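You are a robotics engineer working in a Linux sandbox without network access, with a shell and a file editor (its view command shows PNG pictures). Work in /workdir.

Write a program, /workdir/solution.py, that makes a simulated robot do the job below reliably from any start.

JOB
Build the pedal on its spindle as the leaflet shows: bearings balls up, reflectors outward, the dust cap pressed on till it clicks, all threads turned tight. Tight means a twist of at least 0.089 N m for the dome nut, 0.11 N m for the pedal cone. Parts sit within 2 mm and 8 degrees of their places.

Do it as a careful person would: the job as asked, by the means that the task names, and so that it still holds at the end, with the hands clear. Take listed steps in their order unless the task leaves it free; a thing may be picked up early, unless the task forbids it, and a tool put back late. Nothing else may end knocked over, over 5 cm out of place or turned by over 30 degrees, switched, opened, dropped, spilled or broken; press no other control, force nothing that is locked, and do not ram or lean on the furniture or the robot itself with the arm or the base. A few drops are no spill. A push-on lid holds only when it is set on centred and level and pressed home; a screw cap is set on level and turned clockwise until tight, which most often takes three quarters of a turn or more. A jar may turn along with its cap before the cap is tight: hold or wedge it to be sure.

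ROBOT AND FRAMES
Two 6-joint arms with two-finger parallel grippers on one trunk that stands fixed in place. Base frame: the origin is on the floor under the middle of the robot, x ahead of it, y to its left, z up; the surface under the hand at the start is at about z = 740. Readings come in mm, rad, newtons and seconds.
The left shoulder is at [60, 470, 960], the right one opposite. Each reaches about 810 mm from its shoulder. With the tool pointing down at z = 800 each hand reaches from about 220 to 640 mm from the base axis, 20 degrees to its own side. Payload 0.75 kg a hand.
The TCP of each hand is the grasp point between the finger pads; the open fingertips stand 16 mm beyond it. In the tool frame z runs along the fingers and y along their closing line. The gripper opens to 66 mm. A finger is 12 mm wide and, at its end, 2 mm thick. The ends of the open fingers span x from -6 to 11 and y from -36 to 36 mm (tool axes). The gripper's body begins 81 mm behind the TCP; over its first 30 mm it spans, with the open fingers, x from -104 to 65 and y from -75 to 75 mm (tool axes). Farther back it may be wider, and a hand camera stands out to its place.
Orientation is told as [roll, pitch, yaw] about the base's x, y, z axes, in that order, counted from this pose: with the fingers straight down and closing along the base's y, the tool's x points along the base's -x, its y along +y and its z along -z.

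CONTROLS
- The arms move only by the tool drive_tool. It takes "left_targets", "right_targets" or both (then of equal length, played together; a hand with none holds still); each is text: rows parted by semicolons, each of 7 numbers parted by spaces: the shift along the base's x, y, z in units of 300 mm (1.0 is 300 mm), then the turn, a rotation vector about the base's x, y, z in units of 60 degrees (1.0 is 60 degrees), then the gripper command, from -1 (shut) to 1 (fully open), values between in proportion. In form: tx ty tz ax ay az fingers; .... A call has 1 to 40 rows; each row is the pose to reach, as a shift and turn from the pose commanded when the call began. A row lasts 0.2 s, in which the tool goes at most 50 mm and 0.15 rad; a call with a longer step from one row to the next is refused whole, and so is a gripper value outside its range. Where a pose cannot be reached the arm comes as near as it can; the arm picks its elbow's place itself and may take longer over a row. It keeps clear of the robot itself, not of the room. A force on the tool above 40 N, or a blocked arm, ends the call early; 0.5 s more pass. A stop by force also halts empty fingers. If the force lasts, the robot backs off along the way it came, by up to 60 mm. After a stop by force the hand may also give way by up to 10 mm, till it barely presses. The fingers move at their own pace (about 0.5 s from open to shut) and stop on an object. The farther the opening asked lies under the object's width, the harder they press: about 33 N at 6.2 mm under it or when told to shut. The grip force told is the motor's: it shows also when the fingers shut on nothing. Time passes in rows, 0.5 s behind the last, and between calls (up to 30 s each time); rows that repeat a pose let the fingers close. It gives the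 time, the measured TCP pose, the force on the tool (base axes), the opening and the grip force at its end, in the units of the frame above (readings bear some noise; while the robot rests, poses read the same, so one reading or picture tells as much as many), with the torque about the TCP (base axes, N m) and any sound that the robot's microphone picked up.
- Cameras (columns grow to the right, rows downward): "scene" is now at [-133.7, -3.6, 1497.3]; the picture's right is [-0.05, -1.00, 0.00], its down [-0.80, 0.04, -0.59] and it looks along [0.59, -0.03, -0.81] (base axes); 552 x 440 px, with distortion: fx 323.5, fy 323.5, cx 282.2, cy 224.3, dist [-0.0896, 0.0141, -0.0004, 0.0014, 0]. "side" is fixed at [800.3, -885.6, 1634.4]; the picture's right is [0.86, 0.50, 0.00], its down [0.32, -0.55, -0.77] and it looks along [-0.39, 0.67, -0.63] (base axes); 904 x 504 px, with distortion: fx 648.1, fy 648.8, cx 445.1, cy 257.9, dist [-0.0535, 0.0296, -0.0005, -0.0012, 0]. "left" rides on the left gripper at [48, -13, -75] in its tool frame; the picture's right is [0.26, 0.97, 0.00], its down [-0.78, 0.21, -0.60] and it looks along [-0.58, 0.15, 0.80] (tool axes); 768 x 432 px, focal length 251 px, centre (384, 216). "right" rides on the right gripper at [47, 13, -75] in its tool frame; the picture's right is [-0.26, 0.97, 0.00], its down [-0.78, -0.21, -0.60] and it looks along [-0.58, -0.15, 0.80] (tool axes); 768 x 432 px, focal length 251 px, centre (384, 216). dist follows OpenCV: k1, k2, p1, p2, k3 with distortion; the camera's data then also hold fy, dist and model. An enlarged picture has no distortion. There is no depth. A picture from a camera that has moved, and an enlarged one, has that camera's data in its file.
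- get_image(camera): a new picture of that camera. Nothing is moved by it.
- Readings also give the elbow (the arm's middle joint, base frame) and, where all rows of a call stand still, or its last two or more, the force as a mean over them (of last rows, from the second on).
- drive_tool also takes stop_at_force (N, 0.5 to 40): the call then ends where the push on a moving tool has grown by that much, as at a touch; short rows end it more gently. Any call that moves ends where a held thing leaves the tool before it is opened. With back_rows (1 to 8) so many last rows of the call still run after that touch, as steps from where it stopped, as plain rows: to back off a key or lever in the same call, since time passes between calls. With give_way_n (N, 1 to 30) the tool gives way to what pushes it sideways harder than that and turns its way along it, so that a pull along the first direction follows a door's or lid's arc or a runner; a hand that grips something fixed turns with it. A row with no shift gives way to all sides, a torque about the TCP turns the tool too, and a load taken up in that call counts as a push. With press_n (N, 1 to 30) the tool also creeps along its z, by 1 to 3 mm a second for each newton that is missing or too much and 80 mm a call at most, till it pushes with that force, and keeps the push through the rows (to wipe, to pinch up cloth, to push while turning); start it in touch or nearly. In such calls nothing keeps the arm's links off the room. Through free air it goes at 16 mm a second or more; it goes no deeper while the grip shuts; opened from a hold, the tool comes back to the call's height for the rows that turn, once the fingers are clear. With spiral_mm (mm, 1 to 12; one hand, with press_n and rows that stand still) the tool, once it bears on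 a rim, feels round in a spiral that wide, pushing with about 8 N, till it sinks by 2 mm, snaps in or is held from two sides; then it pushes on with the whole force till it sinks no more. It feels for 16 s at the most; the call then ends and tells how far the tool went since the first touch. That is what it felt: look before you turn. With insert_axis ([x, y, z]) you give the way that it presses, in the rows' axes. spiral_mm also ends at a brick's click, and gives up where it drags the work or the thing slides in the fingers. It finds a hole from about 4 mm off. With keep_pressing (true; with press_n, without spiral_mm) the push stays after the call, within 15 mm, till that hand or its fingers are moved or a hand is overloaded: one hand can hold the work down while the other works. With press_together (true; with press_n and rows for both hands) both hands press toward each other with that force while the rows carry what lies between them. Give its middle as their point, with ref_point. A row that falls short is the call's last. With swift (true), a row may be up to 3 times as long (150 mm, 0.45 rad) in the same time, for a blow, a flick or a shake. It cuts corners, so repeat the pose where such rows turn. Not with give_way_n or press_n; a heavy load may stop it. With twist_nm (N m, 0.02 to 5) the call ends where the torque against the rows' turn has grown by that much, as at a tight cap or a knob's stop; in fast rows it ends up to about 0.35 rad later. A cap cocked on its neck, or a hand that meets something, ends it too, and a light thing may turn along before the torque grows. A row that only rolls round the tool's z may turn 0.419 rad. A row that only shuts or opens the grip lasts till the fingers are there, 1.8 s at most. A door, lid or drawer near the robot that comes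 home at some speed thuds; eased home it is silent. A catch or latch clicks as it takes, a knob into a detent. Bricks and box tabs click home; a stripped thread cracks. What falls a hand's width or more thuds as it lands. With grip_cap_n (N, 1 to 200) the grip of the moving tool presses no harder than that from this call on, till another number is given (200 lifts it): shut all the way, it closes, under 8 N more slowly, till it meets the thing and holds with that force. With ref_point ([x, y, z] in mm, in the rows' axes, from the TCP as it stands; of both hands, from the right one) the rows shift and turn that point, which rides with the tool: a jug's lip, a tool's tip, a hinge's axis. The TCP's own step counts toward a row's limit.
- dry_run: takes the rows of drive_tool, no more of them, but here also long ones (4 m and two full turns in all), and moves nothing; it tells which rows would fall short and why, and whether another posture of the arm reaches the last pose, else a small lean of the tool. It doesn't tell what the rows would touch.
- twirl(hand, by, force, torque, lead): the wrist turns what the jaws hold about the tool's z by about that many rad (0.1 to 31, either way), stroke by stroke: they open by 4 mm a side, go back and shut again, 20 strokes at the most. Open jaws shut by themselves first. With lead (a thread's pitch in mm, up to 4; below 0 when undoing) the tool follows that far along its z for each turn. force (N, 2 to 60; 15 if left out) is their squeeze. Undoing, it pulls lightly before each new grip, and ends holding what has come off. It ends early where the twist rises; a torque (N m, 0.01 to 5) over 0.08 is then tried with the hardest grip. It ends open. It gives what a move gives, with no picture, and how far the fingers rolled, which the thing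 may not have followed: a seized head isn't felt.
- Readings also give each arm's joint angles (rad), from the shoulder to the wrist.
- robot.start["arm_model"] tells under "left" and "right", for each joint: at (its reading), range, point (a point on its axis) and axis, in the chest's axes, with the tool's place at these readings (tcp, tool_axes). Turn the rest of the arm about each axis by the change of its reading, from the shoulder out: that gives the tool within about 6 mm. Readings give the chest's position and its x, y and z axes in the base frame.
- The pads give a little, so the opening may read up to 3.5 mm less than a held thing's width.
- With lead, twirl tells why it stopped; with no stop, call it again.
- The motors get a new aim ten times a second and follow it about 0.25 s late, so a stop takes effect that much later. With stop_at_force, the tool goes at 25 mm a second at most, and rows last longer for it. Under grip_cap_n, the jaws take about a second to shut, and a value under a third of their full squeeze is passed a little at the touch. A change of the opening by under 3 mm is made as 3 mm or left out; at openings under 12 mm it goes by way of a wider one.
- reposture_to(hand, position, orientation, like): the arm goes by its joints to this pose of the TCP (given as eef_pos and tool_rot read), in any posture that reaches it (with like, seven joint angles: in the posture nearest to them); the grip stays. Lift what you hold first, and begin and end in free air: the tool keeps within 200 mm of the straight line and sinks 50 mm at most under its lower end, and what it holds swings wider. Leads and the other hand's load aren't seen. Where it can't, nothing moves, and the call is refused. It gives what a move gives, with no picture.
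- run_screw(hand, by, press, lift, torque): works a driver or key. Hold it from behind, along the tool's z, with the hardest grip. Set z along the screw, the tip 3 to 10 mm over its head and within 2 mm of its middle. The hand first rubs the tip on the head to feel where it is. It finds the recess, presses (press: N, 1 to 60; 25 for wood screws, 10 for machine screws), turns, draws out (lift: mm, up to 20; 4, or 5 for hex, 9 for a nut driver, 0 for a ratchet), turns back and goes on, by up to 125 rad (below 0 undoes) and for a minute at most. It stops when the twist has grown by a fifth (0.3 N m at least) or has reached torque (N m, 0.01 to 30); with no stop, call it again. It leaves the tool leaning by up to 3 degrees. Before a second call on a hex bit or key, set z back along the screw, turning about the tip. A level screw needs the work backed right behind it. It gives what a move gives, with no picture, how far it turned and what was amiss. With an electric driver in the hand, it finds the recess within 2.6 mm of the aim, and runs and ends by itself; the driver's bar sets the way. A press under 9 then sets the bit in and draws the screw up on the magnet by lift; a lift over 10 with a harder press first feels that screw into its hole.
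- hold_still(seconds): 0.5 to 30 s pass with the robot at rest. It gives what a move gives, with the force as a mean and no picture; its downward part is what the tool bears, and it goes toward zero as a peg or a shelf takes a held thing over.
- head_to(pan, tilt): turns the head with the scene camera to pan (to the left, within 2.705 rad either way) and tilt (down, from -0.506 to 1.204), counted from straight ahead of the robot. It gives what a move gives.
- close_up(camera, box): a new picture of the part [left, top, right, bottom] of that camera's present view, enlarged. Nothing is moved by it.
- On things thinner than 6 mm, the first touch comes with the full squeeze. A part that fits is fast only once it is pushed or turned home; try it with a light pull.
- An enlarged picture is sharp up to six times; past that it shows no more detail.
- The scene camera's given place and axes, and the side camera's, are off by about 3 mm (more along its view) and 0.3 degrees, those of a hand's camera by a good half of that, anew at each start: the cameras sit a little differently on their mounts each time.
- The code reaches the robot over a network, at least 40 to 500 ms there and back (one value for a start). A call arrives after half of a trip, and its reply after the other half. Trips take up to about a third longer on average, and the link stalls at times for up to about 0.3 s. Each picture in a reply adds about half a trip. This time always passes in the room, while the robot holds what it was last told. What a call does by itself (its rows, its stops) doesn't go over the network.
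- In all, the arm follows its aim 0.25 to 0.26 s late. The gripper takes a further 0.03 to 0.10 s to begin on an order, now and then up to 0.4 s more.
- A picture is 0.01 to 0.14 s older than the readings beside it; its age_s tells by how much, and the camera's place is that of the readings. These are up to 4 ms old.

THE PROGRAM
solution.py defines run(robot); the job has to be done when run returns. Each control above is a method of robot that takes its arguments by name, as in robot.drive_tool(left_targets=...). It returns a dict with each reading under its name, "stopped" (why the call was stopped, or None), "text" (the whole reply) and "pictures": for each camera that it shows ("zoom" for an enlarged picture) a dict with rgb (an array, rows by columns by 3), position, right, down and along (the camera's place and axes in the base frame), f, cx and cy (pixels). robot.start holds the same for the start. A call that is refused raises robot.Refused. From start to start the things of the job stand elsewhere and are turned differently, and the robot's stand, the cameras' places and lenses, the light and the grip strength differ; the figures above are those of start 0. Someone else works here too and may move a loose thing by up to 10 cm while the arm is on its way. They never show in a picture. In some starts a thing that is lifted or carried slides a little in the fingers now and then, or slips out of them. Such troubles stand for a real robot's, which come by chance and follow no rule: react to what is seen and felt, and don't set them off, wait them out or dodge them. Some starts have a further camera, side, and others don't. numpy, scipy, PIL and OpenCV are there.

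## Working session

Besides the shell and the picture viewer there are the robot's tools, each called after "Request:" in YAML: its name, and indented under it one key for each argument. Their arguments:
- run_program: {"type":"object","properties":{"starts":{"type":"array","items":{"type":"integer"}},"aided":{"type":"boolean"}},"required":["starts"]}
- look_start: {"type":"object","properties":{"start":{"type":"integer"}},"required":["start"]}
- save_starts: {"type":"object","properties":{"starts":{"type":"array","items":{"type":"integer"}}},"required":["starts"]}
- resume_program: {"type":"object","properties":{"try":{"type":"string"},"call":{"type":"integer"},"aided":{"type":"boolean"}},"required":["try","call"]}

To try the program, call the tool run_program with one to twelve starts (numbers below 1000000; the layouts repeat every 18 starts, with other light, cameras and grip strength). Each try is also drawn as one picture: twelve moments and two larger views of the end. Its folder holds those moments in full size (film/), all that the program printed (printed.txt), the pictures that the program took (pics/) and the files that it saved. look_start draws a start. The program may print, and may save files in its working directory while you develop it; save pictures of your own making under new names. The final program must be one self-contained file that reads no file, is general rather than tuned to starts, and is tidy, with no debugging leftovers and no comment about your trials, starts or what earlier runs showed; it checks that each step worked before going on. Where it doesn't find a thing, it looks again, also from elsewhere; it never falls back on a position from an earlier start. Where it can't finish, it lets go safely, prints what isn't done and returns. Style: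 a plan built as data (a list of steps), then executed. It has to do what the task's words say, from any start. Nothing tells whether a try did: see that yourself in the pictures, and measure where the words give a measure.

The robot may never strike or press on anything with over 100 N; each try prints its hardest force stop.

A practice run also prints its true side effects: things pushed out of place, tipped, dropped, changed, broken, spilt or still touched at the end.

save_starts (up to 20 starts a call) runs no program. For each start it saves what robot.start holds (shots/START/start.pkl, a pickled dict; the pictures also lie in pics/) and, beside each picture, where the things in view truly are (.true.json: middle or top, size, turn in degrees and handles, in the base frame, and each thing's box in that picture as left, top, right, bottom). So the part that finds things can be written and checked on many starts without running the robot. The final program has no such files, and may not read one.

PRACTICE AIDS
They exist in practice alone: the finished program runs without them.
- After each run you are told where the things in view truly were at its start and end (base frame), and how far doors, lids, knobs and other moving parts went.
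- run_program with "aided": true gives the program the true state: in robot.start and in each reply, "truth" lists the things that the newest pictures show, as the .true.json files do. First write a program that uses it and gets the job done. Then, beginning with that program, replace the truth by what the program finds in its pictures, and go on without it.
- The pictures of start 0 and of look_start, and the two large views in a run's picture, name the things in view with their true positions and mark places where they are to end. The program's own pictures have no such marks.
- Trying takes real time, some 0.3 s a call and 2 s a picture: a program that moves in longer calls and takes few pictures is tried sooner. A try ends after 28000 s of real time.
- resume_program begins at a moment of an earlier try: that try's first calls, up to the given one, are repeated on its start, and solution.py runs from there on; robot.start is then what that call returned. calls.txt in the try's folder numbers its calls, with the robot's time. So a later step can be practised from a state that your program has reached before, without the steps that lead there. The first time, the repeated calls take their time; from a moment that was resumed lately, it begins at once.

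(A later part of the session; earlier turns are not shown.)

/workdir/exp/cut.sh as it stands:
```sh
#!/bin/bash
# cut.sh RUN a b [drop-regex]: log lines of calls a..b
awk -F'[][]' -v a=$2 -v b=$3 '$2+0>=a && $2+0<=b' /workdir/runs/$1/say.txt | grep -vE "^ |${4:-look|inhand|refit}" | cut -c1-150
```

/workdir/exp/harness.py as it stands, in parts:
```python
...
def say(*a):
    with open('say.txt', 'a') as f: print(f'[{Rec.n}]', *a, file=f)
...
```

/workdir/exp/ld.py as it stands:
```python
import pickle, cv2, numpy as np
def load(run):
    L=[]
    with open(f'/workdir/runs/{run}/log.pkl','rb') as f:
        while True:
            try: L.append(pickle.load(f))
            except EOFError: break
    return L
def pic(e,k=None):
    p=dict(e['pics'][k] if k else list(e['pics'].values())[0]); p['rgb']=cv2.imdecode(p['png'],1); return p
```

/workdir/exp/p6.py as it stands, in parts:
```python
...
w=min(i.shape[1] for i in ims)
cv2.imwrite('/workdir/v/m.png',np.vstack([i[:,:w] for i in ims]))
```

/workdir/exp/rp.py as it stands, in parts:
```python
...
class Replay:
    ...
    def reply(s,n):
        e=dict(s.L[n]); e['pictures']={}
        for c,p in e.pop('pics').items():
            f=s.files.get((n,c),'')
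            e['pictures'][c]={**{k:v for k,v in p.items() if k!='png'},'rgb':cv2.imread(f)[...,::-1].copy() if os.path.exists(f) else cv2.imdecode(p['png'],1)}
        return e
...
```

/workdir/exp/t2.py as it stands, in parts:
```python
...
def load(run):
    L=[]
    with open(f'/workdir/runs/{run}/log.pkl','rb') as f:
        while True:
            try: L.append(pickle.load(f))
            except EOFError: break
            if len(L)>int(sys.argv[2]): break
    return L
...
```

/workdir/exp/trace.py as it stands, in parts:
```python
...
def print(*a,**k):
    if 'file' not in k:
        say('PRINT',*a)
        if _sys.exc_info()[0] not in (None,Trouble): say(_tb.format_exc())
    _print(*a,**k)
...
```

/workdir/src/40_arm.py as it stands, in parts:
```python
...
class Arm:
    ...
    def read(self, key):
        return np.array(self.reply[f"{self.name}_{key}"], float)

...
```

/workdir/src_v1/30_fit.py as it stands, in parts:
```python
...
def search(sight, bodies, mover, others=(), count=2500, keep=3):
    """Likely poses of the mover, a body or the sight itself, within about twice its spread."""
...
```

```bash
cd /workdir && python3 - <<'E'
import glob,re
for d in sorted(glob.glob('runs/0[2-4]*')):
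    try: T=open(d+'/say.txt').read().split('\n')
    except: continue
    step=fing=''
    for i,l in enumerate(T):
        if '=====' in l: step=l[:50]
        if ' fingers ' in l and '->' in l: fing=l[:45]
        if ('left the tool' in l and '!' in l or 'thud' in l and '!' in l or 'left the fingers' in l and 'TROUBLE' in l) and 'jig' not in step: print(d[5:],step,'|',fing,'|',l[:90])
E
grep -h "inhand" runs/041_start{64,69,70}/say.txt | awk '{print}' | python3 -c "
import sys,re
for l in sys.stdin:
    m=re.search(r'inhand (.*?) (\d\.\d+) \[(\S+) (\S+) (\S+) (\S+) (\S+) (\S+)\]',l)
    if m and m[1] not in ('mount',) and float(m[2])>0.5 and max(abs(float(m[k])) for k in (3,4,5))>2.5: print(l.strip()[:110])
" | head -50
```

```text
021_start0 [14] ===== survey  real 39 cpu 19 | [26]   fingers 12.2 -> 21.4 31.2N [0.2 -0.2 - | [29]   ! drive_tool stopped in row 8 (right hand): the held thing left the tool; the comma
021_start10 [14] ===== survey  real 34 cpu 15 | [30]   fingers 12.2 -> 21.4 31.6N [0.1 0.4 -0 | [41]   ! drive_tool stopped in row 3 (left hand): the held thing left the tool; the comman
021_start8 [14] ===== survey  real 34 cpu 16 | [25]   fingers 12.2 -> 21.3 31.0N [0.0 0.0 0. | [30]   ! drive_tool stopped in row 1 (left hand): the held thing left the tool; the comman
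023_start0 [12] ===== survey  real 30 cpu 14 | [33]   fingers 12.2 -> 21.4 31.3N [-0.8 0.1 - | [36]   ! drive_tool stopped in row 7 (right hand): the held thing left the tool; the comma
023_start0 [103] ===== 1  real 146 cpu 20 | [115]   fingers 11.9 -> 19.2 33.0N [0.1 0.2 0 | [176] TROUBLE the bearing left the fingers
023_start10 [124] ===== 1  real 183 cpu 25 | [136]   fingers 11.9 -> 19.4 33.1N [0.7 0.7 0 | [198] TROUBLE the bearing left the fingers
023_start8 [15] ===== survey  real 38 cpu 19 | [26]   fingers 12.2 -> 21.3 30.9N [0.3 -0.2 0 | [29]   ! drive_tool stopped in row 7 (left hand): the held thing left the tool; the comman
023_start8 [104] ===== 1  real 154 cpu 26 | [115]   fingers 11.9 -> 19.5 32.7N [0.2 0.1 - | [175] TROUBLE the bearing left the fingers
028_start0 [15] ===== survey  real 48 cpu 21 | [29]   fingers 12.2 -> 21.4 31.0N [-0.0 -0.1  | [32]   ! drive_tool stopped in row 6 (right hand): the held thing left the tool; the comma
028_start8 [13] ===== survey  real 36 cpu 16 | [23]   fingers 12.2 -> 21.3 31.3N [0.1 -0.1 0 | [28]   ! drive_tool stopped in row 1 (left hand): the held thing left the tool; the comman
029_start0 [14] ===== survey  real 41 cpu 19 | [32]   fingers 12.2 -> 21.4 30.8N [0.1 0.0 0. | [34]   ! drive_tool stopped in row 7 (right hand): the held thing left the tool; the comma
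029_start8 [15] ===== survey  real 45 cpu 22 | [25]   fingers 12.2 -> 21.3 31.3N [0.1 0.1 -0 | [27]   ! drive_tool stopped in row 7 (left hand): the held thing left the tool; the comman
039_start1 [559] ===== 9 fit the second reflector real 787 cp | [661]   fingers 3.0 -> 3.8 0.1N [-0.2 0.4 0.1 | [669]   ! drive_tool stopped in row 1 (right hand): the held thing left the tool; the comm
039_start2 [240] ===== 4 fit the studded plate real 363 cpu 4 | [258]   fingers 22.4 -> 30.4 27.2N [0.1 -0.1  | [261]   ! drive_tool heard: thud | stopped in row 7 (left hand): the held thing left the t
039_start3 [223] ===== 4 fit the studded plate real 358 cpu 3 | [288]   fingers 22.4 -> 30.5 28.6N [0.1 -0.0  | [289]   ! drive_tool stopped in row 4 (left hand): the held thing left the tool; the comma
039_start5 [1059] ===== 14 screw on the second dome nut real  | [1182]   fingers 0.0 -> 11.2 33.6N [-0.6 0.8  | [1190]   ! drive_tool stopped in row 1 (left hand): the held thing left the tool; the comm
040_start1  | [1169]   fingers 0.0 -> 12.0 30.9N [0.1 0.0 - | [1216]   ! drive_tool stopped in row 1 (right hand): the held thing left the tool; the com
041_start64 [656] ===== 9 fit the second reflector real 823 cp | [670]   fingers 9.2 -> 12.5 12.1N [0.2 -0.1 - | [671]   ! drive_tool stopped in row 7 (right hand): the held thing left the tool; the comm
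041_start64 [1084] ===== 14 screw on the second dome nut real  | [1204]   fingers 0.0 -> 12.2 22.2N [0.0 0.1 - | [1207]   ! drive_tool stopped in row 11 (right hand): the held thing left the tool; the co
041_start66 [89] ===== 2 fit the seal real 196 cpu 25 | [104]   fingers 15.0 -> 23.0 23.3N [0.4 0.2 0 | [226]   ! drive_tool stopped in row 2 (right hand): the held thing left the tool; the comm
041_start69 [345] ===== 5 fit the barrel real 560 cpu 43 | [358]   fingers 14.4 -> 17.4 10.1N [-0.0 0.0  | [359]   ! drive_tool stopped in row 8 (left hand): the held thing left the tool; the comma
041_start69 [496] ===== 7 fit the second tread block real 733  | [513]   fingers 20.5 -> 23.2 9.4N [0.3 0.3 0. | [516]   ! drive_tool heard: thud | stopped in row 12 (left hand): the held thing left the 
041_start70 [101] ===== 3 fit the inner bearing real 242 cpu 2 | [114]   fingers 11.9 -> 19.8 30.3N [0.5 0.3 - | [223] TROUBLE the bearing left the fingers
041_start70 [101] ===== 3 fit the inner bearing real 242 cpu 2 | [274]   fingers 11.9 -> 19.0 30.0N [0.4 -0.1  | [275]   ! drive_tool stopped in row 9 (right hand): the held thing left the tool; the comm
041_start70 [924] ===== 14 screw on the second dome nut real 2 | [1080]   fingers 9.1 -> 10.6 12.2N [-5.6 0.9  | [1081]   ! drive_tool stopped in row 4 (right hand): the held thing left the tool; the com
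041_start70 [1424] ===== 17 press on the dust cap real 4076 cp | [1438]   fingers 25.0 -> 28.5 18.2N [0.1 0.0  | [1443] TROUBLE the dust cap left the fingers
[328]   inhand studded plate 0.83 [-0.2 -0.2 3.2 0.1 -0.6 -0.0] at [9.2 31.8 77.7]
[548]   inhand tread block 0.71 [0.6 -0.8 -2.9 0.3 3.9 -0.8] at [48.8 -0.8 44.2]
[731]   inhand reflector 0.85 [-3.6 0.0 -0.4 0.0 -3.6 0.1] at [3.0 -1.5 68.5]
[374]   inhand studded plate 0.82 [-2.7 -0.1 0.0 -0.0 -1.3 -2.4] at [5.1 -31.6 74.1]
```

```bash
cd /workdir && python3 - <<'E'
import glob,re
for d in sorted(glob.glob('runs/039*')+glob.glob('runs/041*')):
    T=open(d+'/say.txt').read().split('\n')
    st=0; o=[]; n=0
    for i,l in enumerate(T):
        m=re.search(r'fingers (\S+) -> (\S+) (\S+)N',l)
        if m: st=1 if float(m[3])>3 else 0; F=m[3]; cand=[]
        if st==1 and 'travel' in l: st=2; n+=1
        m=re.search(r'\[(\d+)\]   inhand (.*?) (\d\.\d+) \[(\S+) (\S+) (\S+) (\S+) (\S+) (\S+)\]',l)
        if m and st in(1,2) and m[2]!='mount':
            v=[float(m[k]) for k in range(4,10)]
            if st==2 and (max(map(abs,v[:3]))>0.7 or max(map(abs,v[3:5]))>2.5 or float(m[3])<0.5): o.append(f'{m[1]}:{m[2]} {F}N {m[3]} {v}')
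            if st==1 and abs(v[2])>1.6: o.append(f'{m[1]}:PICK {m[2]} {F}N {m[3]} {v}')
            if st==2: st=3
    print(d[5:],n,*o,sep='\n     ')
E
```

```text
039_start1
     16
     505:reflector 15.5N 0.75 [0.8, 0.3, -0.0, -0.3, 0.8, 0.1]
039_start11
     19
     102:bearing 31.3N 0.72 [-0.1, -0.0, -0.4, 0.8, -3.7, -0.0]
     292:tread block 11.3N 0.70 [-1.4, 1.3, 0.7, -1.0, -1.0, 0.0]
     1131:bearing 31.0N 0.73 [-0.1, -0.1, -0.3, 1.4, -2.7, -0.0]
039_start13
     1
039_start2
     2
039_start3
     18
     490:tread block 12.3N 0.82 [-1.6, 0.1, 1.6, -0.1, -1.8, 0.3]
     1062:washer 22.9N 0.75 [0.9, 0.1, 0.9, 1.4, 0.4, 0.0]
039_start4
     17
     140:bearing 25.8N 0.70 [-0.0, -0.0, -0.5, 0.9, -2.6, 0.0]
039_start5
     20
039_start7
     17
     403:tread block 15.1N 0.80 [-1.4, 0.9, 0.9, -0.7, -0.9, -0.0]
041_start54
     16
     347:tread block 14.8N 0.78 [0.2, -1.4, 1.5, 1.3, 0.0, -0.5]
041_start56
     18
     306:barrel 15.5N 0.82 [0.3, 0.0, 1.9, -0.1, -0.2, 0.0]
     788:dome nut 25.6N 0.65 [0.3, 0.1, 0.8, -0.4, 1.2, 0.1]
041_start60
     17
041_start62
     16
     234:studded plate 28.8N 0.80 [-0.5, 0.4, 3.0, -0.3, -0.3, -0.2]
041_start63
     16
041_start64
     17
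041_start66
     1
041_start67
     20
     514:reflector 15.9N 0.79 [-4.3, -1.4, -0.2, 1.2, -4.3, 0.3]
041_start68
     11
     488:tread block 17.3N 0.75 [-1.0, -0.2, -0.1, 0.1, -0.8, 0.2]
041_start69
     11
     248:studded plate 24.3N 0.79 [-0.1, -0.1, 1.4, 0.7, -0.5, 0.1]
     548:PICK tread block 9.1N 0.71 [0.6, -0.8, -2.9, 0.3, 3.9, -0.8]
041_start70
     16
041_start71
     17
     375:barrel 15.9N 0.79 [0.0, 0.0, 0.9, 0.1, 0.7, -0.1]
     420:tread block 15.7N 0.77 [3.7, 0.2, 1.9, -0.0, 3.8, -0.2]
```

```bash
cd /workdir/exp && python3 - <<'E'
from rp import *
import numpy as np
for run,a,b,nm in (('041_start64',669,674,'reflector'),('041_start69',357,362,'barrel'),('041_start69',512,518,'block'),('041_start70',1437,1444,'cap')):
    L={e['n']:e for e in load(run)}
    for n in range(a,b):
        e=L[n]; arm='left' if 'left_targets' in e['kw'] else 'right' if 'right_targets' in e['kw'] else None
        tr=[(t['centre'],t['tilt']) for t in e.get('truth',[]) if nm in t['name']]
        print(run[-2:],n,e['call'],e.get('time_s'),*( (e[arm+'_eef_pos'],e[arm+'_finger_gap'],e[arm+'_gripper_force'],e[arm+'_wrist_force'],e['kw'][arm+'_targets'].count(';')+1) if arm else ()),tr,e.get('heard') or '')
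E
cd ..; exp/cut.sh 041_start64 660 690 'look|bands' | cut -c1-140;  exp/cut.sh 041_start70 1430 1455 'look|bands' | cut -c1-140
```

```text
64 669 drive_tool 678.1 [472.7, -295.7, 813.1] 20.1 0.0 [-2.9, -0.2, -6.6] 1 [([283.0, -14.0, 821.0], 0), ([473.0, -302.0, 779.0], 0)] 
64 670 drive_tool 679.1 [472.9, -295.8, 813.0] 12.5 12.1 [2.0, 0.9, 0.3] 2 [([283.0, -14.0, 821.0], 0), ([473.0, -302.0, 779.0], 1)] 
64 671 drive_tool 681.4 [473.4, -296.7, 835.5] 9.1 0.0 [-5.1, -2.4, -1.1] 8 [([283.0, -14.0, 821.0], 0), ([473.0, -303.0, 779.0], 0)] 
64 672 drive_tool 682.6 [473.3, -296.7, 835.4] 21.3 0.1 [-6.0, -3.4, -1.5] 2 [([283.0, -14.0, 821.0], 0), ([473.0, -303.0, 779.0], 0)] 
64 673 drive_tool 684.2 [473.2, -300.0, 862.2] 21.3 0.1 [-1.6, 0.0, -8.2] 5 [([283.0, -14.0, 821.0], 0), ([473.0, -303.0, 779.0], 0)] 
69 357 drive_tool 462.6 [314.7, 354.5, 817.1] 26.1 0.2 [4.1, -1.6, -6.4] 1 [([314.0, 356.0, 782.0], 0)] 
69 358 drive_tool 464.1 [314.7, 354.5, 817.1] 17.4 10.1 [2.3, -2.1, 0.2] 2 [([314.0, 356.0, 782.0], 0)] 
69 359 drive_tool 467.0 [314.6, 353.5, 849.2] 13.0 0.1 [-3.0, 0.5, -1.8] 8 [([315.0, 356.0, 782.0], 1)] 
69 360 drive_tool 468.5 [314.9, 354.1, 849.3] 26.1 0.0 [2.1, 1.3, -0.2] 2 [([315.0, 355.0, 782.0], 0)] 
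69 361 drive_tool 470.3 [315.0, 353.3, 878.6] 26.1 0.0 [0.5, 1.5, -8.3] 5 [([315.0, 355.0, 782.0], 0)] 
69 512 drive_tool 655.4 [318.7, 404.2, 816.3] 31.9 0.0 [0.0, 0.5, -0.9] 1 [([315.0, 155.0, 818.0], 0), ([319.0, 403.0, 782.0], 0)] 
69 513 drive_tool 656.9 [319.0, 404.5, 816.3] 23.2 9.4 [-3.3, 0.3, 1.1] 2 [([315.0, 155.0, 818.0], 0), ([319.0, 404.0, 782.0], 1)] 
69 514 drive_tool 659.3 [318.7, 404.6, 846.1] 22.9 9.9 [-0.9, 0.6, -9.7] 8 [([315.0, 155.0, 818.0], 0), ([319.0, 405.0, 812.0], 1)] 
69 515 close_up None [([315.0, 155.0, 818.0], 0), ([319.0, 405.0, 812.0], 1)] 
69 516 drive_tool 663.6 [358.9, 220.0, 942.1] 20.9 0.1 [1.4, 0.0, -0.6] 15 [([315.0, 155.0, 818.0], 0), ([296.0, 280.0, 761.0], 90)] thud
69 517 drive_tool 664.8 [359.2, 219.5, 941.8] 31.9 0.1 [4.8, -4.5, 3.0] 2 [([315.0, 155.0, 818.0], 0), ([296.0, 280.0, 761.0], 90)] 
70 1437 drive_tool 1976.5 [375.6, -257.4, 770.1] 37.6 0.0 [-0.1, -1.1, 0.0] 1 [] 
70 1438 drive_tool 1978.4 [375.7, -257.4, 770.1] 28.5 18.2 [-2.4, -1.5, -0.5] 2 [] 
70 1439 drive_tool 1980.9 [376.2, -256.9, 799.1] 28.5 18.3 [-0.2, 0.3, -8.4] 8 [] 
70 1440 close_up None [] 
70 1441 drive_tool 1985.0 [302.2, -25.2, 912.9] 29.3 0.2 [-7.7, -14.7, -2.4] 14 [] 
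70 1442 get_image None [] 
70 1443 close_up None [] 
[660]   refit reflector 0.82 [-0.8 0.6 0.6 -0.2 -0.3 2.0]
[661]   glide [1.0 1.2 0.4 -0.1 0.1 -0.2] F [3 0 6] 20.1
[663]   refit reflector 0.84 [-0.2 -0.4 0.2 -0.1 0.2 -0.4]
[664]   settle 1 [-0.3 0.3 -1.5 -0.2 0.7 0.0]
[665]   glide [-1.3 -0.8 -2.0 -0.3 0.5 -0.2] F [-5 -1 3] 20.1
[667]   refit reflector 0.79 [-0.0 0.0 0.1 0.0 0.0 -0.9]
[669]   settle 2 [0.8 0.6 0.7 0.1 -0.3 0.2]
[670]   fingers 9.2 -> 12.5 12.1N [0.2 -0.1 -0.1 0.0 -0.0 0.1]
[671]   ! drive_tool stopped in row 7 (right hand): the held thing left the tool; the commanded pose is now the measured one
[671]   glide [-0.3 0.8 7.7 0.1 0.2 0.2] F [-5 -2 -1] 9.1
[671] TROUBLE stopped in row 7 (right hand): the held thing left the tool; the commanded pose is now the measured one
[671] PRINT fit the second reflector: stopped in row 7 (right hand): the held thing left the tool; the commanded pose is now the measured on
[671] RECOVER 1 TRUE [149 -299 39] tilt 0 yaw 77
[672]   fingers 20.7 -> 21.3 0.1N [-0.1 -0.0 -0.1 -0.0 -0.0 -0.0]
[673]   glide [0.3 0.6 3.2 0.0 -0.4 0.1] F [-2 0 -8] 21.3
[674]   travel [300 -480 1010] miss [0 -0 -1 0 -0 -0] cpu 0.0
[678] TRACK [0 0 0] [0 0 0] [0 0 0] jig at [328 -8] -169 [([324.0, -4.0], -168.0)] [0.61, 0.59, 0.62]
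[680]   match reflector 0.89 [477 -307 749] tilt 0
[680] PLAN reflector: right w12.7 pitch5 pick lean5 az88 put lean5 az11 at [369 0 791] final=True cost 0.7 cpu 0.0
[682]   travel [476 -310 880] miss [1 1 -1 0 -0 0] cpu 0.0
[684]   refit reflector 0.78 [-0.2 0.9 0.6 -0.2 -0.1 0.4]
[685]   glide [0.2 0.3 1.6 0.1 -0.1 -0.0] F [2 0 5] 21.3
[687]   refit reflector 0.78 [-0.2 -0.6 0.3 -0.0 0.1 -0.7]
[688]   settle 1 [-0.2 -0.6 0.2 0.0 -0.0 -0.3]
[689]   glide [-0.2 -0.1 1.3 0.1 -0.1 0.1] F [3 1 5] 21.3
[1431]   refit dust cap 0.88 [-0.1 -0.1 0.3 0.0 0.1 -0.0]
[1431]   settle 0 [0.6 -0.1 -1.2 -0.1 -0.2 -0.2]
[1432]   glide [0.8 0.6 -0.1 -0.0 0.1 0.3] F [3 2 5] 37.6
[1434]   refit dust cap 0.88 [0.2 0.2 0.5 0.1 -0.0 -0.0]
[1437]   settle 3 [0.2 -0.0 0.6 0.0 0.4 0.2]
[1438]   fingers 25.0 -> 28.5 18.2N [0.1 0.0 -0.0 0.0 0.0 0.1]
[1439]   glide [-0.7 -0.3 1.1 0.0 -0.1 -0.0] F [-0 0 -8] 28.5
[1440]   inhand dust cap 0.85 [-0.1 -0.0 -0.2 -0.4 -0.0 0.0] at [3.3 -0.0 20.7]
[1441]   travel [309 -24 912] miss [0 1 -1 0 0 -0] cpu 0.0
[1443] TROUBLE the dust cap left the fingers
[1443] PRINT press on the dust cap: the dust cap left the fingers
[1443] RECOVER 1 
[1444]   fingers 37.5 -> 37.4 0.0N [0.4 0.0 0.1 -0.0 0.0 -0.0]
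[1445]   glide [-0.9 -0.2 -1.3 -0.1 -0.0 -0.0] F [0 -0 -7] 37.4
[1446]   travel [300 -480 1010] miss [-0 1 -1 0 0 0] cpu 0.0
[1452] TRACK [0 0 0] [0 0 0] [0 0 0] jig at [308 -27] -142 [([304.0, -30.0], -141.0)] [0.18, 0.18, 0.15, 0.16, 0.6, 0.6]
[1454]   travel [309 -24 916] miss [-1 1 0 0 0 -0] cpu 0.1
```

```bash
cd /workdir/exp && cat > pv.py <<'E'
"pv.py RUN n1 n2 ... : montage of the logged pictures"
from rp import *
import numpy as np
R=Replay(sys.argv[1]); ims=[]
for n in map(int,sys.argv[2:]):
    for c,p in R.reply(n)['pictures'].items():
        im=cv2.resize(p['rgb'][...,::-1].copy(),(640,360),interpolation=cv2.INTER_AREA); cv2.putText(im,f'{n} {c}',(5,20),0,0.6,(0,255,0),1); ims.append(im)
ims+=[0*ims[0]]*(len(ims)%2)
cv2.imwrite('/workdir/v/m.png',np.vstack([np.hstack(ims[k:k+2]) for k in range(0,len(ims),2)]))
E
python3 pv.py 041_start70 1440 1442 1443 1456
```

```text
(no output)
```

View /workdir/v/m.png

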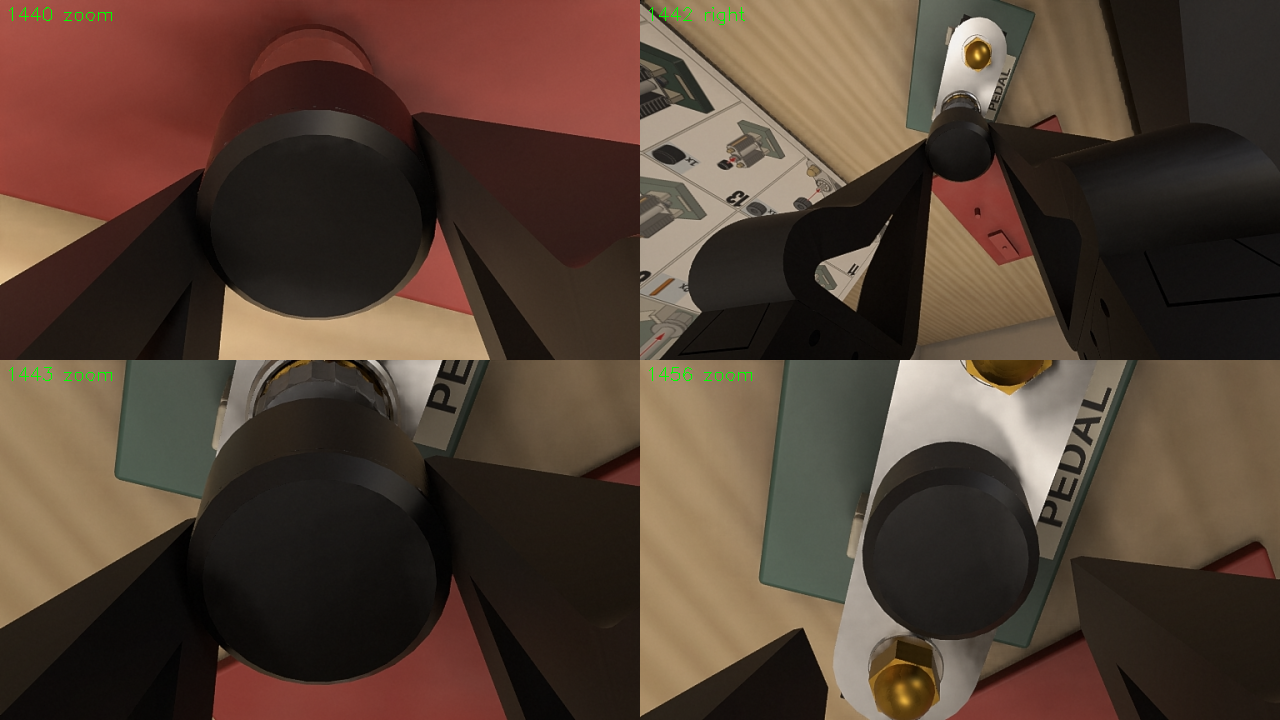

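```bash
cd /workdir
exp/cut.sh 041_start64 1100 1260 'look|bands|inhand|roll|glide' | cut -c1-135 | head -90
```

```text
[1100]   settle 6 [0.1 0.8 0.0 0.6 -0.4 0.0]
[1101]   fingers 4.1 -> 12.2 16.4N [0.4 0.3 0.5 0.0 0.0 0.0]
[1104]   travel [360 -2 903] miss [-1 2 1 0 -0 0] cpu 0.0
[1106]   refit outer plate 0.65 [-0.3 -0.4 -0.0 -0.0 -0.0 -1.0]
[1106]   >> off seat [1.6 -1.6 28.4 -0.1 -0.2 0.6] gates [7.0] TRUE [33 4 151] tilt 0 yaw -151
[1113]   settle 6 [-0.0 -0.0 0.6 0.3 -0.5 0.2]
[1115]   refit outer plate 0.70 [-0.3 -0.4 -0.0 0.0 -0.0 -1.3]
[1115]   >> off seat [-0.0 1.0 10.1 0.1 0.4 0.1] gates [7.0] TRUE [31 6 132] tilt 0 yaw -151
[1116]   settle 1 [-0.4 0.3 0.0 0.4 -0.5 -0.1]
[1118]   refit outer plate 0.69 [-0.2 -0.2 -0.0 -0.0 -0.0 -1.3]
[1118]   >> off seat [0.0 -0.2 10.2 -0.1 -0.0 0.2] gates [7.0] TRUE [31 5 133] tilt 0 yaw -151
[1125]   settle 7 [-0.1 -0.5 0.3 -0.0 -0.0 -0.2]
[1127]   refit outer plate 0.73 [-0.1 -0.2 -0.0 -0.0 0.0 -1.1]
[1127]   >> off seat [0.1 1.1 9.9 0.3 -0.1 -0.0] gates [7.0] TRUE [31 6 132] tilt 0 yaw -151
[1127]   settle 0 [0.2 -0.6 0.1 -0.1 -0.1 0.0]
[1131]   refit outer plate 0.76 [0.4 -0.0 -0.0 -0.0 0.0 -0.7]
[1131]   >> off seat [0.0 0.4 6.3 -0.3 0.2 -0.4] gates [7.0] TRUE [32 6 128] tilt 1 yaw -151
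[1132]   fingers 4.1 -> 12.2 16.3N [0.0 -0.0 -0.1 0.0 -0.1 -0.1]
[1133]   stroke False turns 0.78 [-0.8 -0.5 5.8] TRUE [31 5 128] tilt 0 yaw -71
[1134]   fingers 20.6 -> 20.1 0.1N [-0.2 -0.4 0.1 -0.1 0.1 -0.1]
[1134]   settle 0 [0.2 0.4 0.4 0.1 -0.1 0.1]
[1137]   refit dome nut 0.83 [-0.3 0.0 -0.4 0.0 -0.3 0.4]
[1138]   settle 1 [0.1 -0.3 0.1 0.3 0.0 -0.2]
[1139]   fingers 9.1 -> 12.5 12.8N [0.3 0.1 0.3 0.2 -0.0 0.1]
[1140]   fingers 9.1 -> 12.5 12.9N [0.2 0.1 -0.2 0.1 -0.1 -0.0]
[1141]   stroke False turns 1.61 [-0.2 -0.1 4.7] TRUE [31 6 127] tilt 0 yaw -12
[1142]   fingers 20.6 -> 20.5 0.1N [0.2 -0.8 -0.1 -0.1 -0.1 -0.3]
[1142]   settle 0 [-0.2 0.8 0.6 0.1 0.1 0.3]
[1145]   refit dome nut 0.84 [-0.4 -0.1 -0.3 0.0 -0.3 -0.1]
[1149]   settle 4 [-0.3 -0.4 -0.4 0.2 -0.2 -0.0]
[1150]   fingers 9.1 -> 12.5 11.8N [-0.2 -0.5 0.1 -0.1 0.1 0.0]
[1151]   fingers 9.1 -> 12.5 12.2N [0.5 -0.0 -0.5 0.2 -0.1 -0.0]
[1152]   stroke False turns 2.45 [0.0 -0.3 3.1] TRUE [32 6 126] tilt 0 yaw 48
[1153]   fingers 20.6 -> 20.5 0.1N [-0.4 -0.3 1.3 -0.2 0.1 -0.3]
[1153]   settle 0 [0.4 0.4 -0.8 0.2 -0.1 0.3]
[1156]   refit dome nut 0.83 [-0.8 -0.2 0.7 0.0 -0.3 0.2]
[1158]   settle 2 [-0.6 -0.3 -0.5 -0.0 -0.1 -0.3]
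[1159]   fingers 9.1 -> 12.5 11.9N [-0.1 -0.2 0.2 0.0 -0.0 -0.0]
[1160]   fingers 9.1 -> 12.5 11.4N [0.6 0.2 -0.5 0.1 -0.1 -0.0]
[1161]   stroke False turns 3.28 [-0.9 -0.5 2.9] TRUE [31 5 126] tilt 0 yaw 108
[1162]   fingers 20.6 -> 20.5 0.0N [0.1 0.5 -0.4 0.2 -0.1 -0.4]
[1162]   settle 0 [-0.1 -0.5 0.9 -0.2 0.1 0.4]
[1165]   refit dome nut 0.85 [-0.7 -0.3 -0.0 0.2 -0.4 0.1]
[1167]   settle 2 [-0.4 -0.2 -0.0 -0.2 -0.4 0.2]
[1168]   fingers 9.1 -> 12.5 12.0N [-0.3 -0.7 -1.2 -0.1 0.2 -0.0]
[1169]   fingers 9.1 -> 12.5 11.7N [-0.1 -0.2 -0.1 0.4 -0.1 -0.0]
[1170]   stroke False turns 4.11 [-1.0 -1.8 2.6] TRUE [30 6 125] tilt 0 yaw 169
[1171]   fingers 20.6 -> 20.5 0.0N [-0.2 0.3 0.0 -0.0 0.1 -0.1]
[1171]   settle 0 [0.2 -0.3 0.5 0.0 -0.1 0.1]
[1174]   refit dome nut 0.81 [-0.7 -0.6 -0.4 0.0 -0.3 -0.1]
[1177]   settle 3 [0.3 0.5 0.5 0.1 -0.3 -0.1]
[1178]   fingers 9.1 -> 12.5 11.6N [-0.4 -0.2 -1.5 -0.2 0.1 -0.0]
[1179]   fingers 9.1 -> 12.5 12.0N [0.2 -0.3 -0.3 0.0 0.0 -0.0]
[1180]   stroke False turns 4.95 [-0.0 -1.5 1.3] TRUE [31 5 124] tilt 0 yaw -130
[1181]   fingers 20.6 -> 20.5 0.0N [0.1 0.8 1.2 0.1 -0.1 0.0]
[1181]   settle 0 [-0.1 -0.8 -0.7 -0.1 0.1 -0.0]
[1184]   refit dome nut 0.78 [-0.8 -0.9 -0.1 0.1 -0.3 0.5]
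[1188]   settle 4 [0.0 -0.2 0.7 -0.5 -0.2 -0.3]
[1189]   fingers 9.1 -> 12.5 13.1N [0.0 0.1 -0.0 -0.0 0.0 0.0]
[1190]   fingers 0.0 -> 12.2 21.6N [0.4 0.2 -0.4 0.1 -0.1 -0.1]
[1194]   stroke False turns 5.78 [-0.1 -1.8 0.1] TRUE [31 4 123] tilt 0 yaw -71
[1195]   fingers 20.6 -> 20.1 0.2N [0.1 0.3 0.1 0.1 0.0 -0.0]
[1195]   settle 0 [-0.1 -0.3 0.4 -0.1 -0.0 0.0]
[1198]   refit dome nut 0.79 [-0.8 -0.8 0.2 0.2 -0.2 0.6]
[1202]   settle 4 [0.3 0.5 0.5 -0.1 -0.5 -0.1]
[1203]   fingers 9.1 -> 12.5 12.5N [0.1 0.3 1.2 0.1 0.0 0.0]
[1204]   fingers 0.0 -> 12.2 22.2N [0.0 0.1 -0.1 -0.0 -0.0 0.0]
[1207]   ! drive_tool stopped in row 11 (right hand): the held thing left the tool; the commanded pose is now the measured one
[1207]   stroke True turns 6.34 [-11.8 -0.4 -0.9] TRUE [32 6 122] tilt 1 yaw 141
[1208]   fingers 0.0 -> 0.0 17.2N [-0.4 0.0 -0.3 0.1 0.1 0.5]
[1208]   NOTE tighten False -0.02 TRUE [32 6 122] tilt 0 yaw 141
[1209]   fingers 20.6 -> 20.9 0.0N [-0.3 -0.2 -2.3 0.1 0.1 0.3]
[1211]   settle 2 [0.5 0.7 1.7 0.1 -0.0 -0.3]
[1214] TROUBLE the jig is not where it was
[1214] PRINT screw on the second dome nut: the jig is not where it was
[1214] RECOVER 1 TRUE [-22 23 123] tilt 1 yaw 149
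[1215]   fingers 21.1 -> 24.7 7.8N [-0.1 0.2 -0.1 1.1 -0.4 -0.5]
[1217]   travel [300 -480 1010] miss [1 1 -4 0 -0 -0] cpu 0.0
[1225] TRACK [40 -17 -62] [32 -28 -14] [0 0 0] jig at [368 -25] 129 [([364.0, -20.0], -51.0)] [0.49, 0.49, 0.49, 0.3, 0.61, 0.58]
[1227]   travel [388 -49 906] miss [-0 2 2 0 -0 0] cpu 0.0
[1229]   refit dome nut 0.84 [-0.2 0.1 0.4 -0.0 -0.2 19.2]
[1229]   refit dome nut 0.84 [-0.1 0.0 -2.3 0.0 -0.1 19.2]
[1229]   refit dome nut 0.84 [-0.1 -0.1 -5.0 0.2 -0.2 19.2]
[1229]   SEATED 0.4 from 7 dome nut 0.84 [-0.2 0.1 0.4 -0.0 -0.2 19.2] TRUE [20 -25 123] tilt 0 yaw -130
[1230]   fingers 20.6 -> 21.7 0.1N [-0.0 -0.1 1.7 -0.0 0.0 0.0]
[1230]   settle 0 [0.0 0.1 -1.2 0.0 -0.0 -0.0]
[1233]   refit dome nut 0.87 [-0.1 0.4 -0.0 -0.1 -0.2 0.2]
[1236]   refit dome nut 0.84 [0.0 0.4 -0.2 -0.2 -0.0 -0.1]
[1240]   settle 4 [0.4 0.1 -0.1 0.5 -0.1 -0.0]
[1241]   fingers 9.1 -> 12.5 12.3N [0.5 -1.0 0.1 -0.2 0.1 -0.1]
```

```bash
cd /workdir && exp/cut.sh 041_start64 1190 1209 'xxx' | cut -c1-135; cat exp/calls.py | head -20; python3 exp/calls.py 041_start64 1190 1209 | cut -c1-200; grep -H "TRACK" runs/041*/say.txt | grep -v "TRACK \[0 0 0\] \[0 0 0\] \[0 0 0\]" | cut -c10-130
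```

```text
[1190]   fingers 0.0 -> 12.2 21.6N [0.4 0.2 -0.4 0.1 -0.1 -0.1]
[1191]   roll 1.56 q6 -1.089 tw -0.01 12.2 
[1192]   roll 1.56 q6 0.469 tw 0.03 12.2 
[1193]   roll 1.56 q6 2.026 tw 0.06 12.2 
[1194]   roll 0.57 q6 2.602 tw 0.02 12.2 
[1194]   stroke False turns 5.78 [-0.1 -1.8 0.1] TRUE [31 4 123] tilt 0 yaw -71
[1195]   fingers 20.6 -> 20.1 0.2N [0.1 0.3 0.1 0.1 0.0 -0.0]
[1195]   settle 0 [-0.1 -0.3 0.4 -0.1 -0.0 0.0]
[1196]   roll -5.24 q6 -2.623 tw -0.05 20.1 
[1198]  look jig 0.76 [-0.7 0.4 -0.2 -0.0 0.0 0.4]
[1198]   refit dome nut 0.79 [-0.8 -0.8 0.2 0.2 -0.2 0.6]
[1202]   settle 4 [0.3 0.5 0.5 -0.1 -0.5 -0.1]
[1203]   fingers 9.1 -> 12.5 12.5N [0.1 0.3 1.2 0.1 0.0 0.0]
[1204]   fingers 0.0 -> 12.2 22.2N [0.0 0.1 -0.1 -0.0 -0.0 0.0]
[1205]   roll 1.56 q6 -1.095 tw 0.10 12.2 
[1206]   roll 1.56 q6 0.465 tw 0.17 7.6 
[1207]   ! drive_tool stopped in row 11 (right hand): the held thing left the tool; the commanded pose is now the measured one
[1207]   roll 1.56 q6 0.887 tw -0.04 0.0 stopped in row 11 (right hand): the held thing left the tool; the commanded pose is now the me
[1207]   stroke True turns 6.34 [-11.8 -0.4 -0.9] TRUE [32 6 122] tilt 1 yaw 141
[1208]   fingers 0.0 -> 0.0 17.2N [-0.4 0.0 -0.3 0.1 0.1 0.5]
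[1208]   NOTE tighten False -0.02 TRUE [32 6 122] tilt 0 yaw 141
[1209]   fingers 20.6 -> 20.9 0.0N [-0.3 -0.2 -2.3 0.1 0.1 0.3]
from dev import *
L=load(sys.argv[1]); a,b=int(sys.argv[2]),int(sys.argv[3]); t0=0
for e in L[1:]:
    if not a<=e['n']<=b: continue
    if 'time_s' not in e or e['pics'] and e['call']!='start': print(e['n'],e['call']); continue
    kw=dict(e['kw']); h='left' if 'left_targets' in kw or kw.get('hand')=='left' else 'right'
    rows=kw.pop(h+'_targets','0 0 0 0 0 0 0').split(';'); r=np.array(rows[-1].split(),float)*[300,300,300,60,60,60,33]+[0,0,0,0,0,0,33]
    f=lambda v,n=1:'['+' '.join(f'{x:.{n}f}' for x in v)+']'
    print(e['n'],h[0],f"n{len(rows)}",f(r),f(e[h+'_eef_pos']),f(np.array(e[h+'_tool_rot'])/DEG),'g',e[h+'_finger_gap'],e[h+'_gripper_force'],'F',f(e[h+'_wrist_force'],0),np.array(e[h+'_wrist_torque'])[2],kw or '',(e['stopped'] or '')[:40])
1190 r n2 [-1.5 -2.4 -9.6 -1.0 0.6 -0.0 0.0] [351.7 9.1 873.9] [0.1 2.9 -148.8] g 12.2 21.6 F [10 17 9] -0.03  
1191 r n40 [0.0 0.0 -0.2 4.4 3.3 -89.2 0.0] [352.0 8.5 873.7] [-3.0 0.2 121.9] g 12.2 22.4 F [-2 -4 1] 0.01 {'twist_nm': 0.12} 
1192 r n40 [0.0 0.0 -0.2 4.4 3.3 -89.2 0.0] [352.9 8.3 873.2] [-0.2 -2.8 32.5] g 12.2 21.6 F [10 15 6] 0.03 {'twist_nm': 0.12} 
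1193 r n40 [0.0 0.0 -0.2 4.4 3.3 -89.2 0.0] [352.9 7.8 872.8] [2.7 -0.4 -56.7] g 12.2 22.1 F [12 17 8] 0.06 {'twist_nm': 0.12} 
1194 r n15 [0.0 0.0 -0.1 1.6 1.2 -32.8 0.0] [352.1 7.6 873.1] [2.4 0.9 -89.6] g 12.2 21.2 F [-1 -2 1] 0.02 {'twist_nm': 0.12} 
1195 r n2 [2.3 1.2 9.2 0.6 -0.6 0.1 20.6] [352.2 7.9 873.2] [2.4 1.0 -89.6] g 20.1 0.2 F [7 12 1] -0.05  
1196 r n14 [0.0 0.0 0.0 3.6 2.9 -59.8 20.6] [351.8 8.2 872.5] [0.2 2.6 -150.3] g 20.1 0.1 F [9 15 1] -0.05  
1197 get_image
1198 close_up
1199 r n1 [0.0 2.3 13.8 1.5 -0.7 0.4 20.6] [350.6 8.4 874.6] [0.0 2.4 -149.5] g 20.1 0.1 F [5 9 -4] -0.02  
1200 r n1 [-0.6 -2.0 -25.7 -2.1 1.1 -0.2 20.6] [351.7 10.0 873.9] [-0.2 2.9 -149.4] g 20.1 0.1 F [-6 -12 -0] -0.02  
1201 r n1 [-0.2 -0.5 12.9 0.6 -0.4 0.0 20.6] [351.8 8.3 873.0] [0.3 2.6 -149.4] g 20.1 0.1 F [4 8 -2] 0.0  
1202 r n1 [-0.6 3.2 12.9 1.3 -0.7 0.2 20.6] [351.3 8.2 873.5] [0.2 2.4 -149.4] g 20.1 0.1 F [0 -1 -7] 0.02  
1203 r n2 [0.5 -2.4 -12.8 -1.2 0.9 -0.1 9.1] [351.4 8.5 874.7] [0.1 2.5 -149.4] g 12.5 12.5 F [3 5 -0] -0.02  
1204 r n2 [-1.4 -2.2 -8.4 -0.9 0.6 0.0 0.0] [351.4 8.6 874.6] [0.1 2.5 -149.4] g 12.2 22.2 F [5 10 3] -0.01  
1205 r n40 [0.0 0.0 -0.2 4.0 3.1 -89.2 0.0] [352.0 8.5 874.0] [-2.6 0.0 122.0] g 12.2 22.3 F [1 2 1] 0.11 {'twist_nm': 0.12} 
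1206 r n40 [0.0 0.0 -0.2 4.0 3.1 -89.2 0.0] [346.4 5.6 872.5] [-0.5 -1.1 32.8] g 7.6 20.3 F [-12 -17 0] 0.17 {'twist_nm': 0.12} 
1207 r n40 [0.0 0.0 -0.2 4.0 3.1 -89.2 0.0] [342.3 9.4 873.3] [0.5 -1.1 9.0] g 0.0 17.5 F [8 16 5] -0.04 {'twist_nm': 0.12} stopped in row 11 (right hand): the held
1208 r n2 [-1.5 -2.4 -9.4 -1.0 0.6 -0.0 0.0] [341.9 9.4 873.0] [0.6 -1.0 9.5] g 0.0 17.2 F [3 6 6] -0.02  
1209 r n2 [1.1 2.5 9.1 1.1 -0.5 0.5 20.6] [341.6 9.2 870.7] [0.6 -1.0 9.8] g 20.9 0.0 F [5 9 2] -0.05  
start54/say.txt:[34] TRACK [2 -9 0] [0 0 0] [0 0 0] jig at [294 -10] -85 [([296.0, -15.0], -85.0)] [0.71, 0.61, 0.65]
start56/say.txt:[37] TRACK [-3 4 -0] [0 0 0] [0 0 0] jig at [433 -23] 69 [([433.0, -19.0], 69.0)] [0.69, 0.62, 0.59]
start56/say.txt:[55] TRACK [-3 6 -1] [0 0 0] [0 0 0] jig at [341 -13] 68 [([341.0, -9.0], 69.0)] [0.68, 0.62, 0.58]
start60/say.txt:[37] TRACK [14 -0 -0] [0 0 0] [0 0 0] jig at [397 -22] 21 [([395.0, -18.0], 21.0)] [0.64, 0.61, 0.65]
start60/say.txt:[54] TRACK [3 5 0] [0 0 0] [0 0 0] jig at [335 -10] 21 [([333.0, -6.0], 21.0)] [0.71, 0.61, 0.65]
start62/say.txt:[24] TRACK [-51 15 -5] [0 0 0] [0 0 0] jig at [336 34] -106 [([342.0, 38.0], -106.0)] [0.22, 0.15, 0.5, 0
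start62/say.txt:[48] TRACK [4 15 0] [0 0 0] [0 0 0] jig at [322 15] -107 [([328.0, 19.0], -107.0)] [0.23, 0.51, 0.51, 0.7
start62/say.txt:[65] TRACK [-3 5 -1] [0 0 0] [0 0 0] jig at [306 2] -108 [([311.0, 5.0], -108.0)] [0.72, 0.61, 0.57]
start63/say.txt:[45] TRACK [3 -13 4] [0 0 0] [0 0 0] jig at [356 -34] -78 [([355.0, -35.0], -78.0)] [0.19, 0.53, 0.53, 0.
start64/say.txt:[39] TRACK [14 -2 0] [0 0 0] [0 0 0] jig at [411 10] -171 [([406.0, 15.0], -171.0)] [0.2, 0.48, 0.18, 0.7
start64/say.txt:[67] TRACK [18 1 -0] [0 0 0] [0 0 0] jig at [371 3] -171 [([366.0, 7.0], -171.0)] [0.18, 0.19, 0.34, 0.7,
start64/say.txt:[91] TRACK [14 -5 2] [0 0 0] [0 0 0] jig at [343 1] -170 [([338.0, 5.0], -169.0)] [0.5, 0.66, 0.28, 0.7, 
start64/say.txt:[111] TRACK [6 1 1] [0 0 0] [0 0 0] jig at [328 -8] -169 [([324.0, -4.0], -168.0)] [0.72, 0.62, 0.55]
start64/say.txt:[1225] TRACK [40 -17 -62] [32 -28 -14] [0 0 0] jig at [368 -25] 129 [([364.0, -20.0], -51.0)] [0.49, 0.49
start66/say.txt:[38] TRACK [11 12 0] [0 0 0] [0 0 0] jig at [332 16] -125 [([332.0, 15.0], -125.0)] [0.49, 0.5, 0.5, 0.66
start66/say.txt:[66] TRACK [10 13 0] [0 0 0] [0 0 0] jig at [323 8] -126 [([323.0, 7.0], -125.0)] [0.15, 0.17, 0.21, 0.67
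start66/say.txt:[88] TRACK [-3 2 -1] [0 0 0] [0 0 0] jig at [298 2] -127 [([298.0, 1.0], -127.0)] [0.69, 0.62, 0.61]
start66/say.txt:[235] TRACK [-14 15 16] [0 0 0] [0 0 0] jig at [284 17] -111 [([284.0, 16.0], -111.0)] [0.29, 0.5, 0.23, 
start67/say.txt:[36] TRACK [29 -1 0] [0 0 0] [0 0 0] jig at [397 0] -136 [([401.0, -2.0], -136.0)] [0.49, 0.37, 0.2, 0.65
start67/say.txt:[59] TRACK [13 6 2] [0 0 0] [0 0 0] jig at [343 -3] -136 [([347.0, -6.0], -136.0)] [0.18, 0.48, 0.2, 0.66
start67/say.txt:[85] TRACK [-2 1 -1] [0 0 0] [0 0 0] jig at [322 -9] -137 [([326.0, -12.0], -137.0)] [0.66, 0.59, 0.62]
start68/say.txt:[39] TRACK [10 13 0] [0 0 0] [0 0 0] jig at [451 54] 59 [([446.0, 52.0], 59.0)] [0.59, 0.59, 0.19, 0.62, 
start68/say.txt:[60] TRACK [11 11 0] [0 0 0] [0 0 0] jig at [421 40] 58 [([417.0, 38.0], 58.0)] [0.24, 0.57, 0.57, 0.62, 
start68/say.txt:[80] TRACK [5 8 -0] [0 0 0] [0 0 0] jig at [380 7] 57 [([376.0, 5.0], 57.0)] [0.62, 0.62, 0.55]
start68/say.txt:[105] TRACK [8 13 0] [0 0 0] [0 0 0] jig at [353 -25] 56 [([349.0, -27.0], 56.0)] [0.15, 0.56, 0.25, 0.6,
start70/say.txt:[34] TRACK [1 5 0] [0 0 0] [0 0 0] jig at [310 -25] -143 [([307.0, -27.0], -143.0)] [0.65, 0.51, 0.64]
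start70/say.txt:[282] TRACK [-2 -3 1] [0 0 0] [0 0 0] jig at [308 -27] -142 [([305.0, -30.0], -142.0)] [0.59, 0.54, 0.64]
start71/say.txt:[41] TRACK [3 14 -1] [0 0 0] [0 0 0] jig at [377 -1] -105 [([386.0, -2.0], -105.0)] [0.51, 0.21, 0.17, 0.
start71/say.txt:[52] TRACK [66 30 3] [0 0 0] [0 0 0] jig at [443 29] -102 [([453.0, 27.0], -102.0)] [0.52, 0.52, 0.21, 0.
start71/say.txt:[76] TRACK [6 14 -2] [0 0 0] [0 0 0] jig at [408 21] -105 [([418.0, 20.0], -105.0)] [0.52, 0.52, 0.52, 0.
start71/say.txt:[96] TRACK [7 14 -0] [0 0 0] [0 0 0] jig at [376 7] -106 [([385.0, 6.0], -106.0)] [0.16, 0.53, 0.22, 0.7,
start71/say.txt:[118] TRACK [9 13 -0] [0 0 0] [0 0 0] jig at [358 -11] -107 [([368.0, -11.0], -107.0)] [0.52, 0.52, 0.52,
start71/say.txt:[135] TRACK [-0 3 -1] [0 0 0] [0 0 0] jig at [350 -18] -108 [([359.0, -19.0], -109.0)] [0.71, 0.6, 0.59]
```

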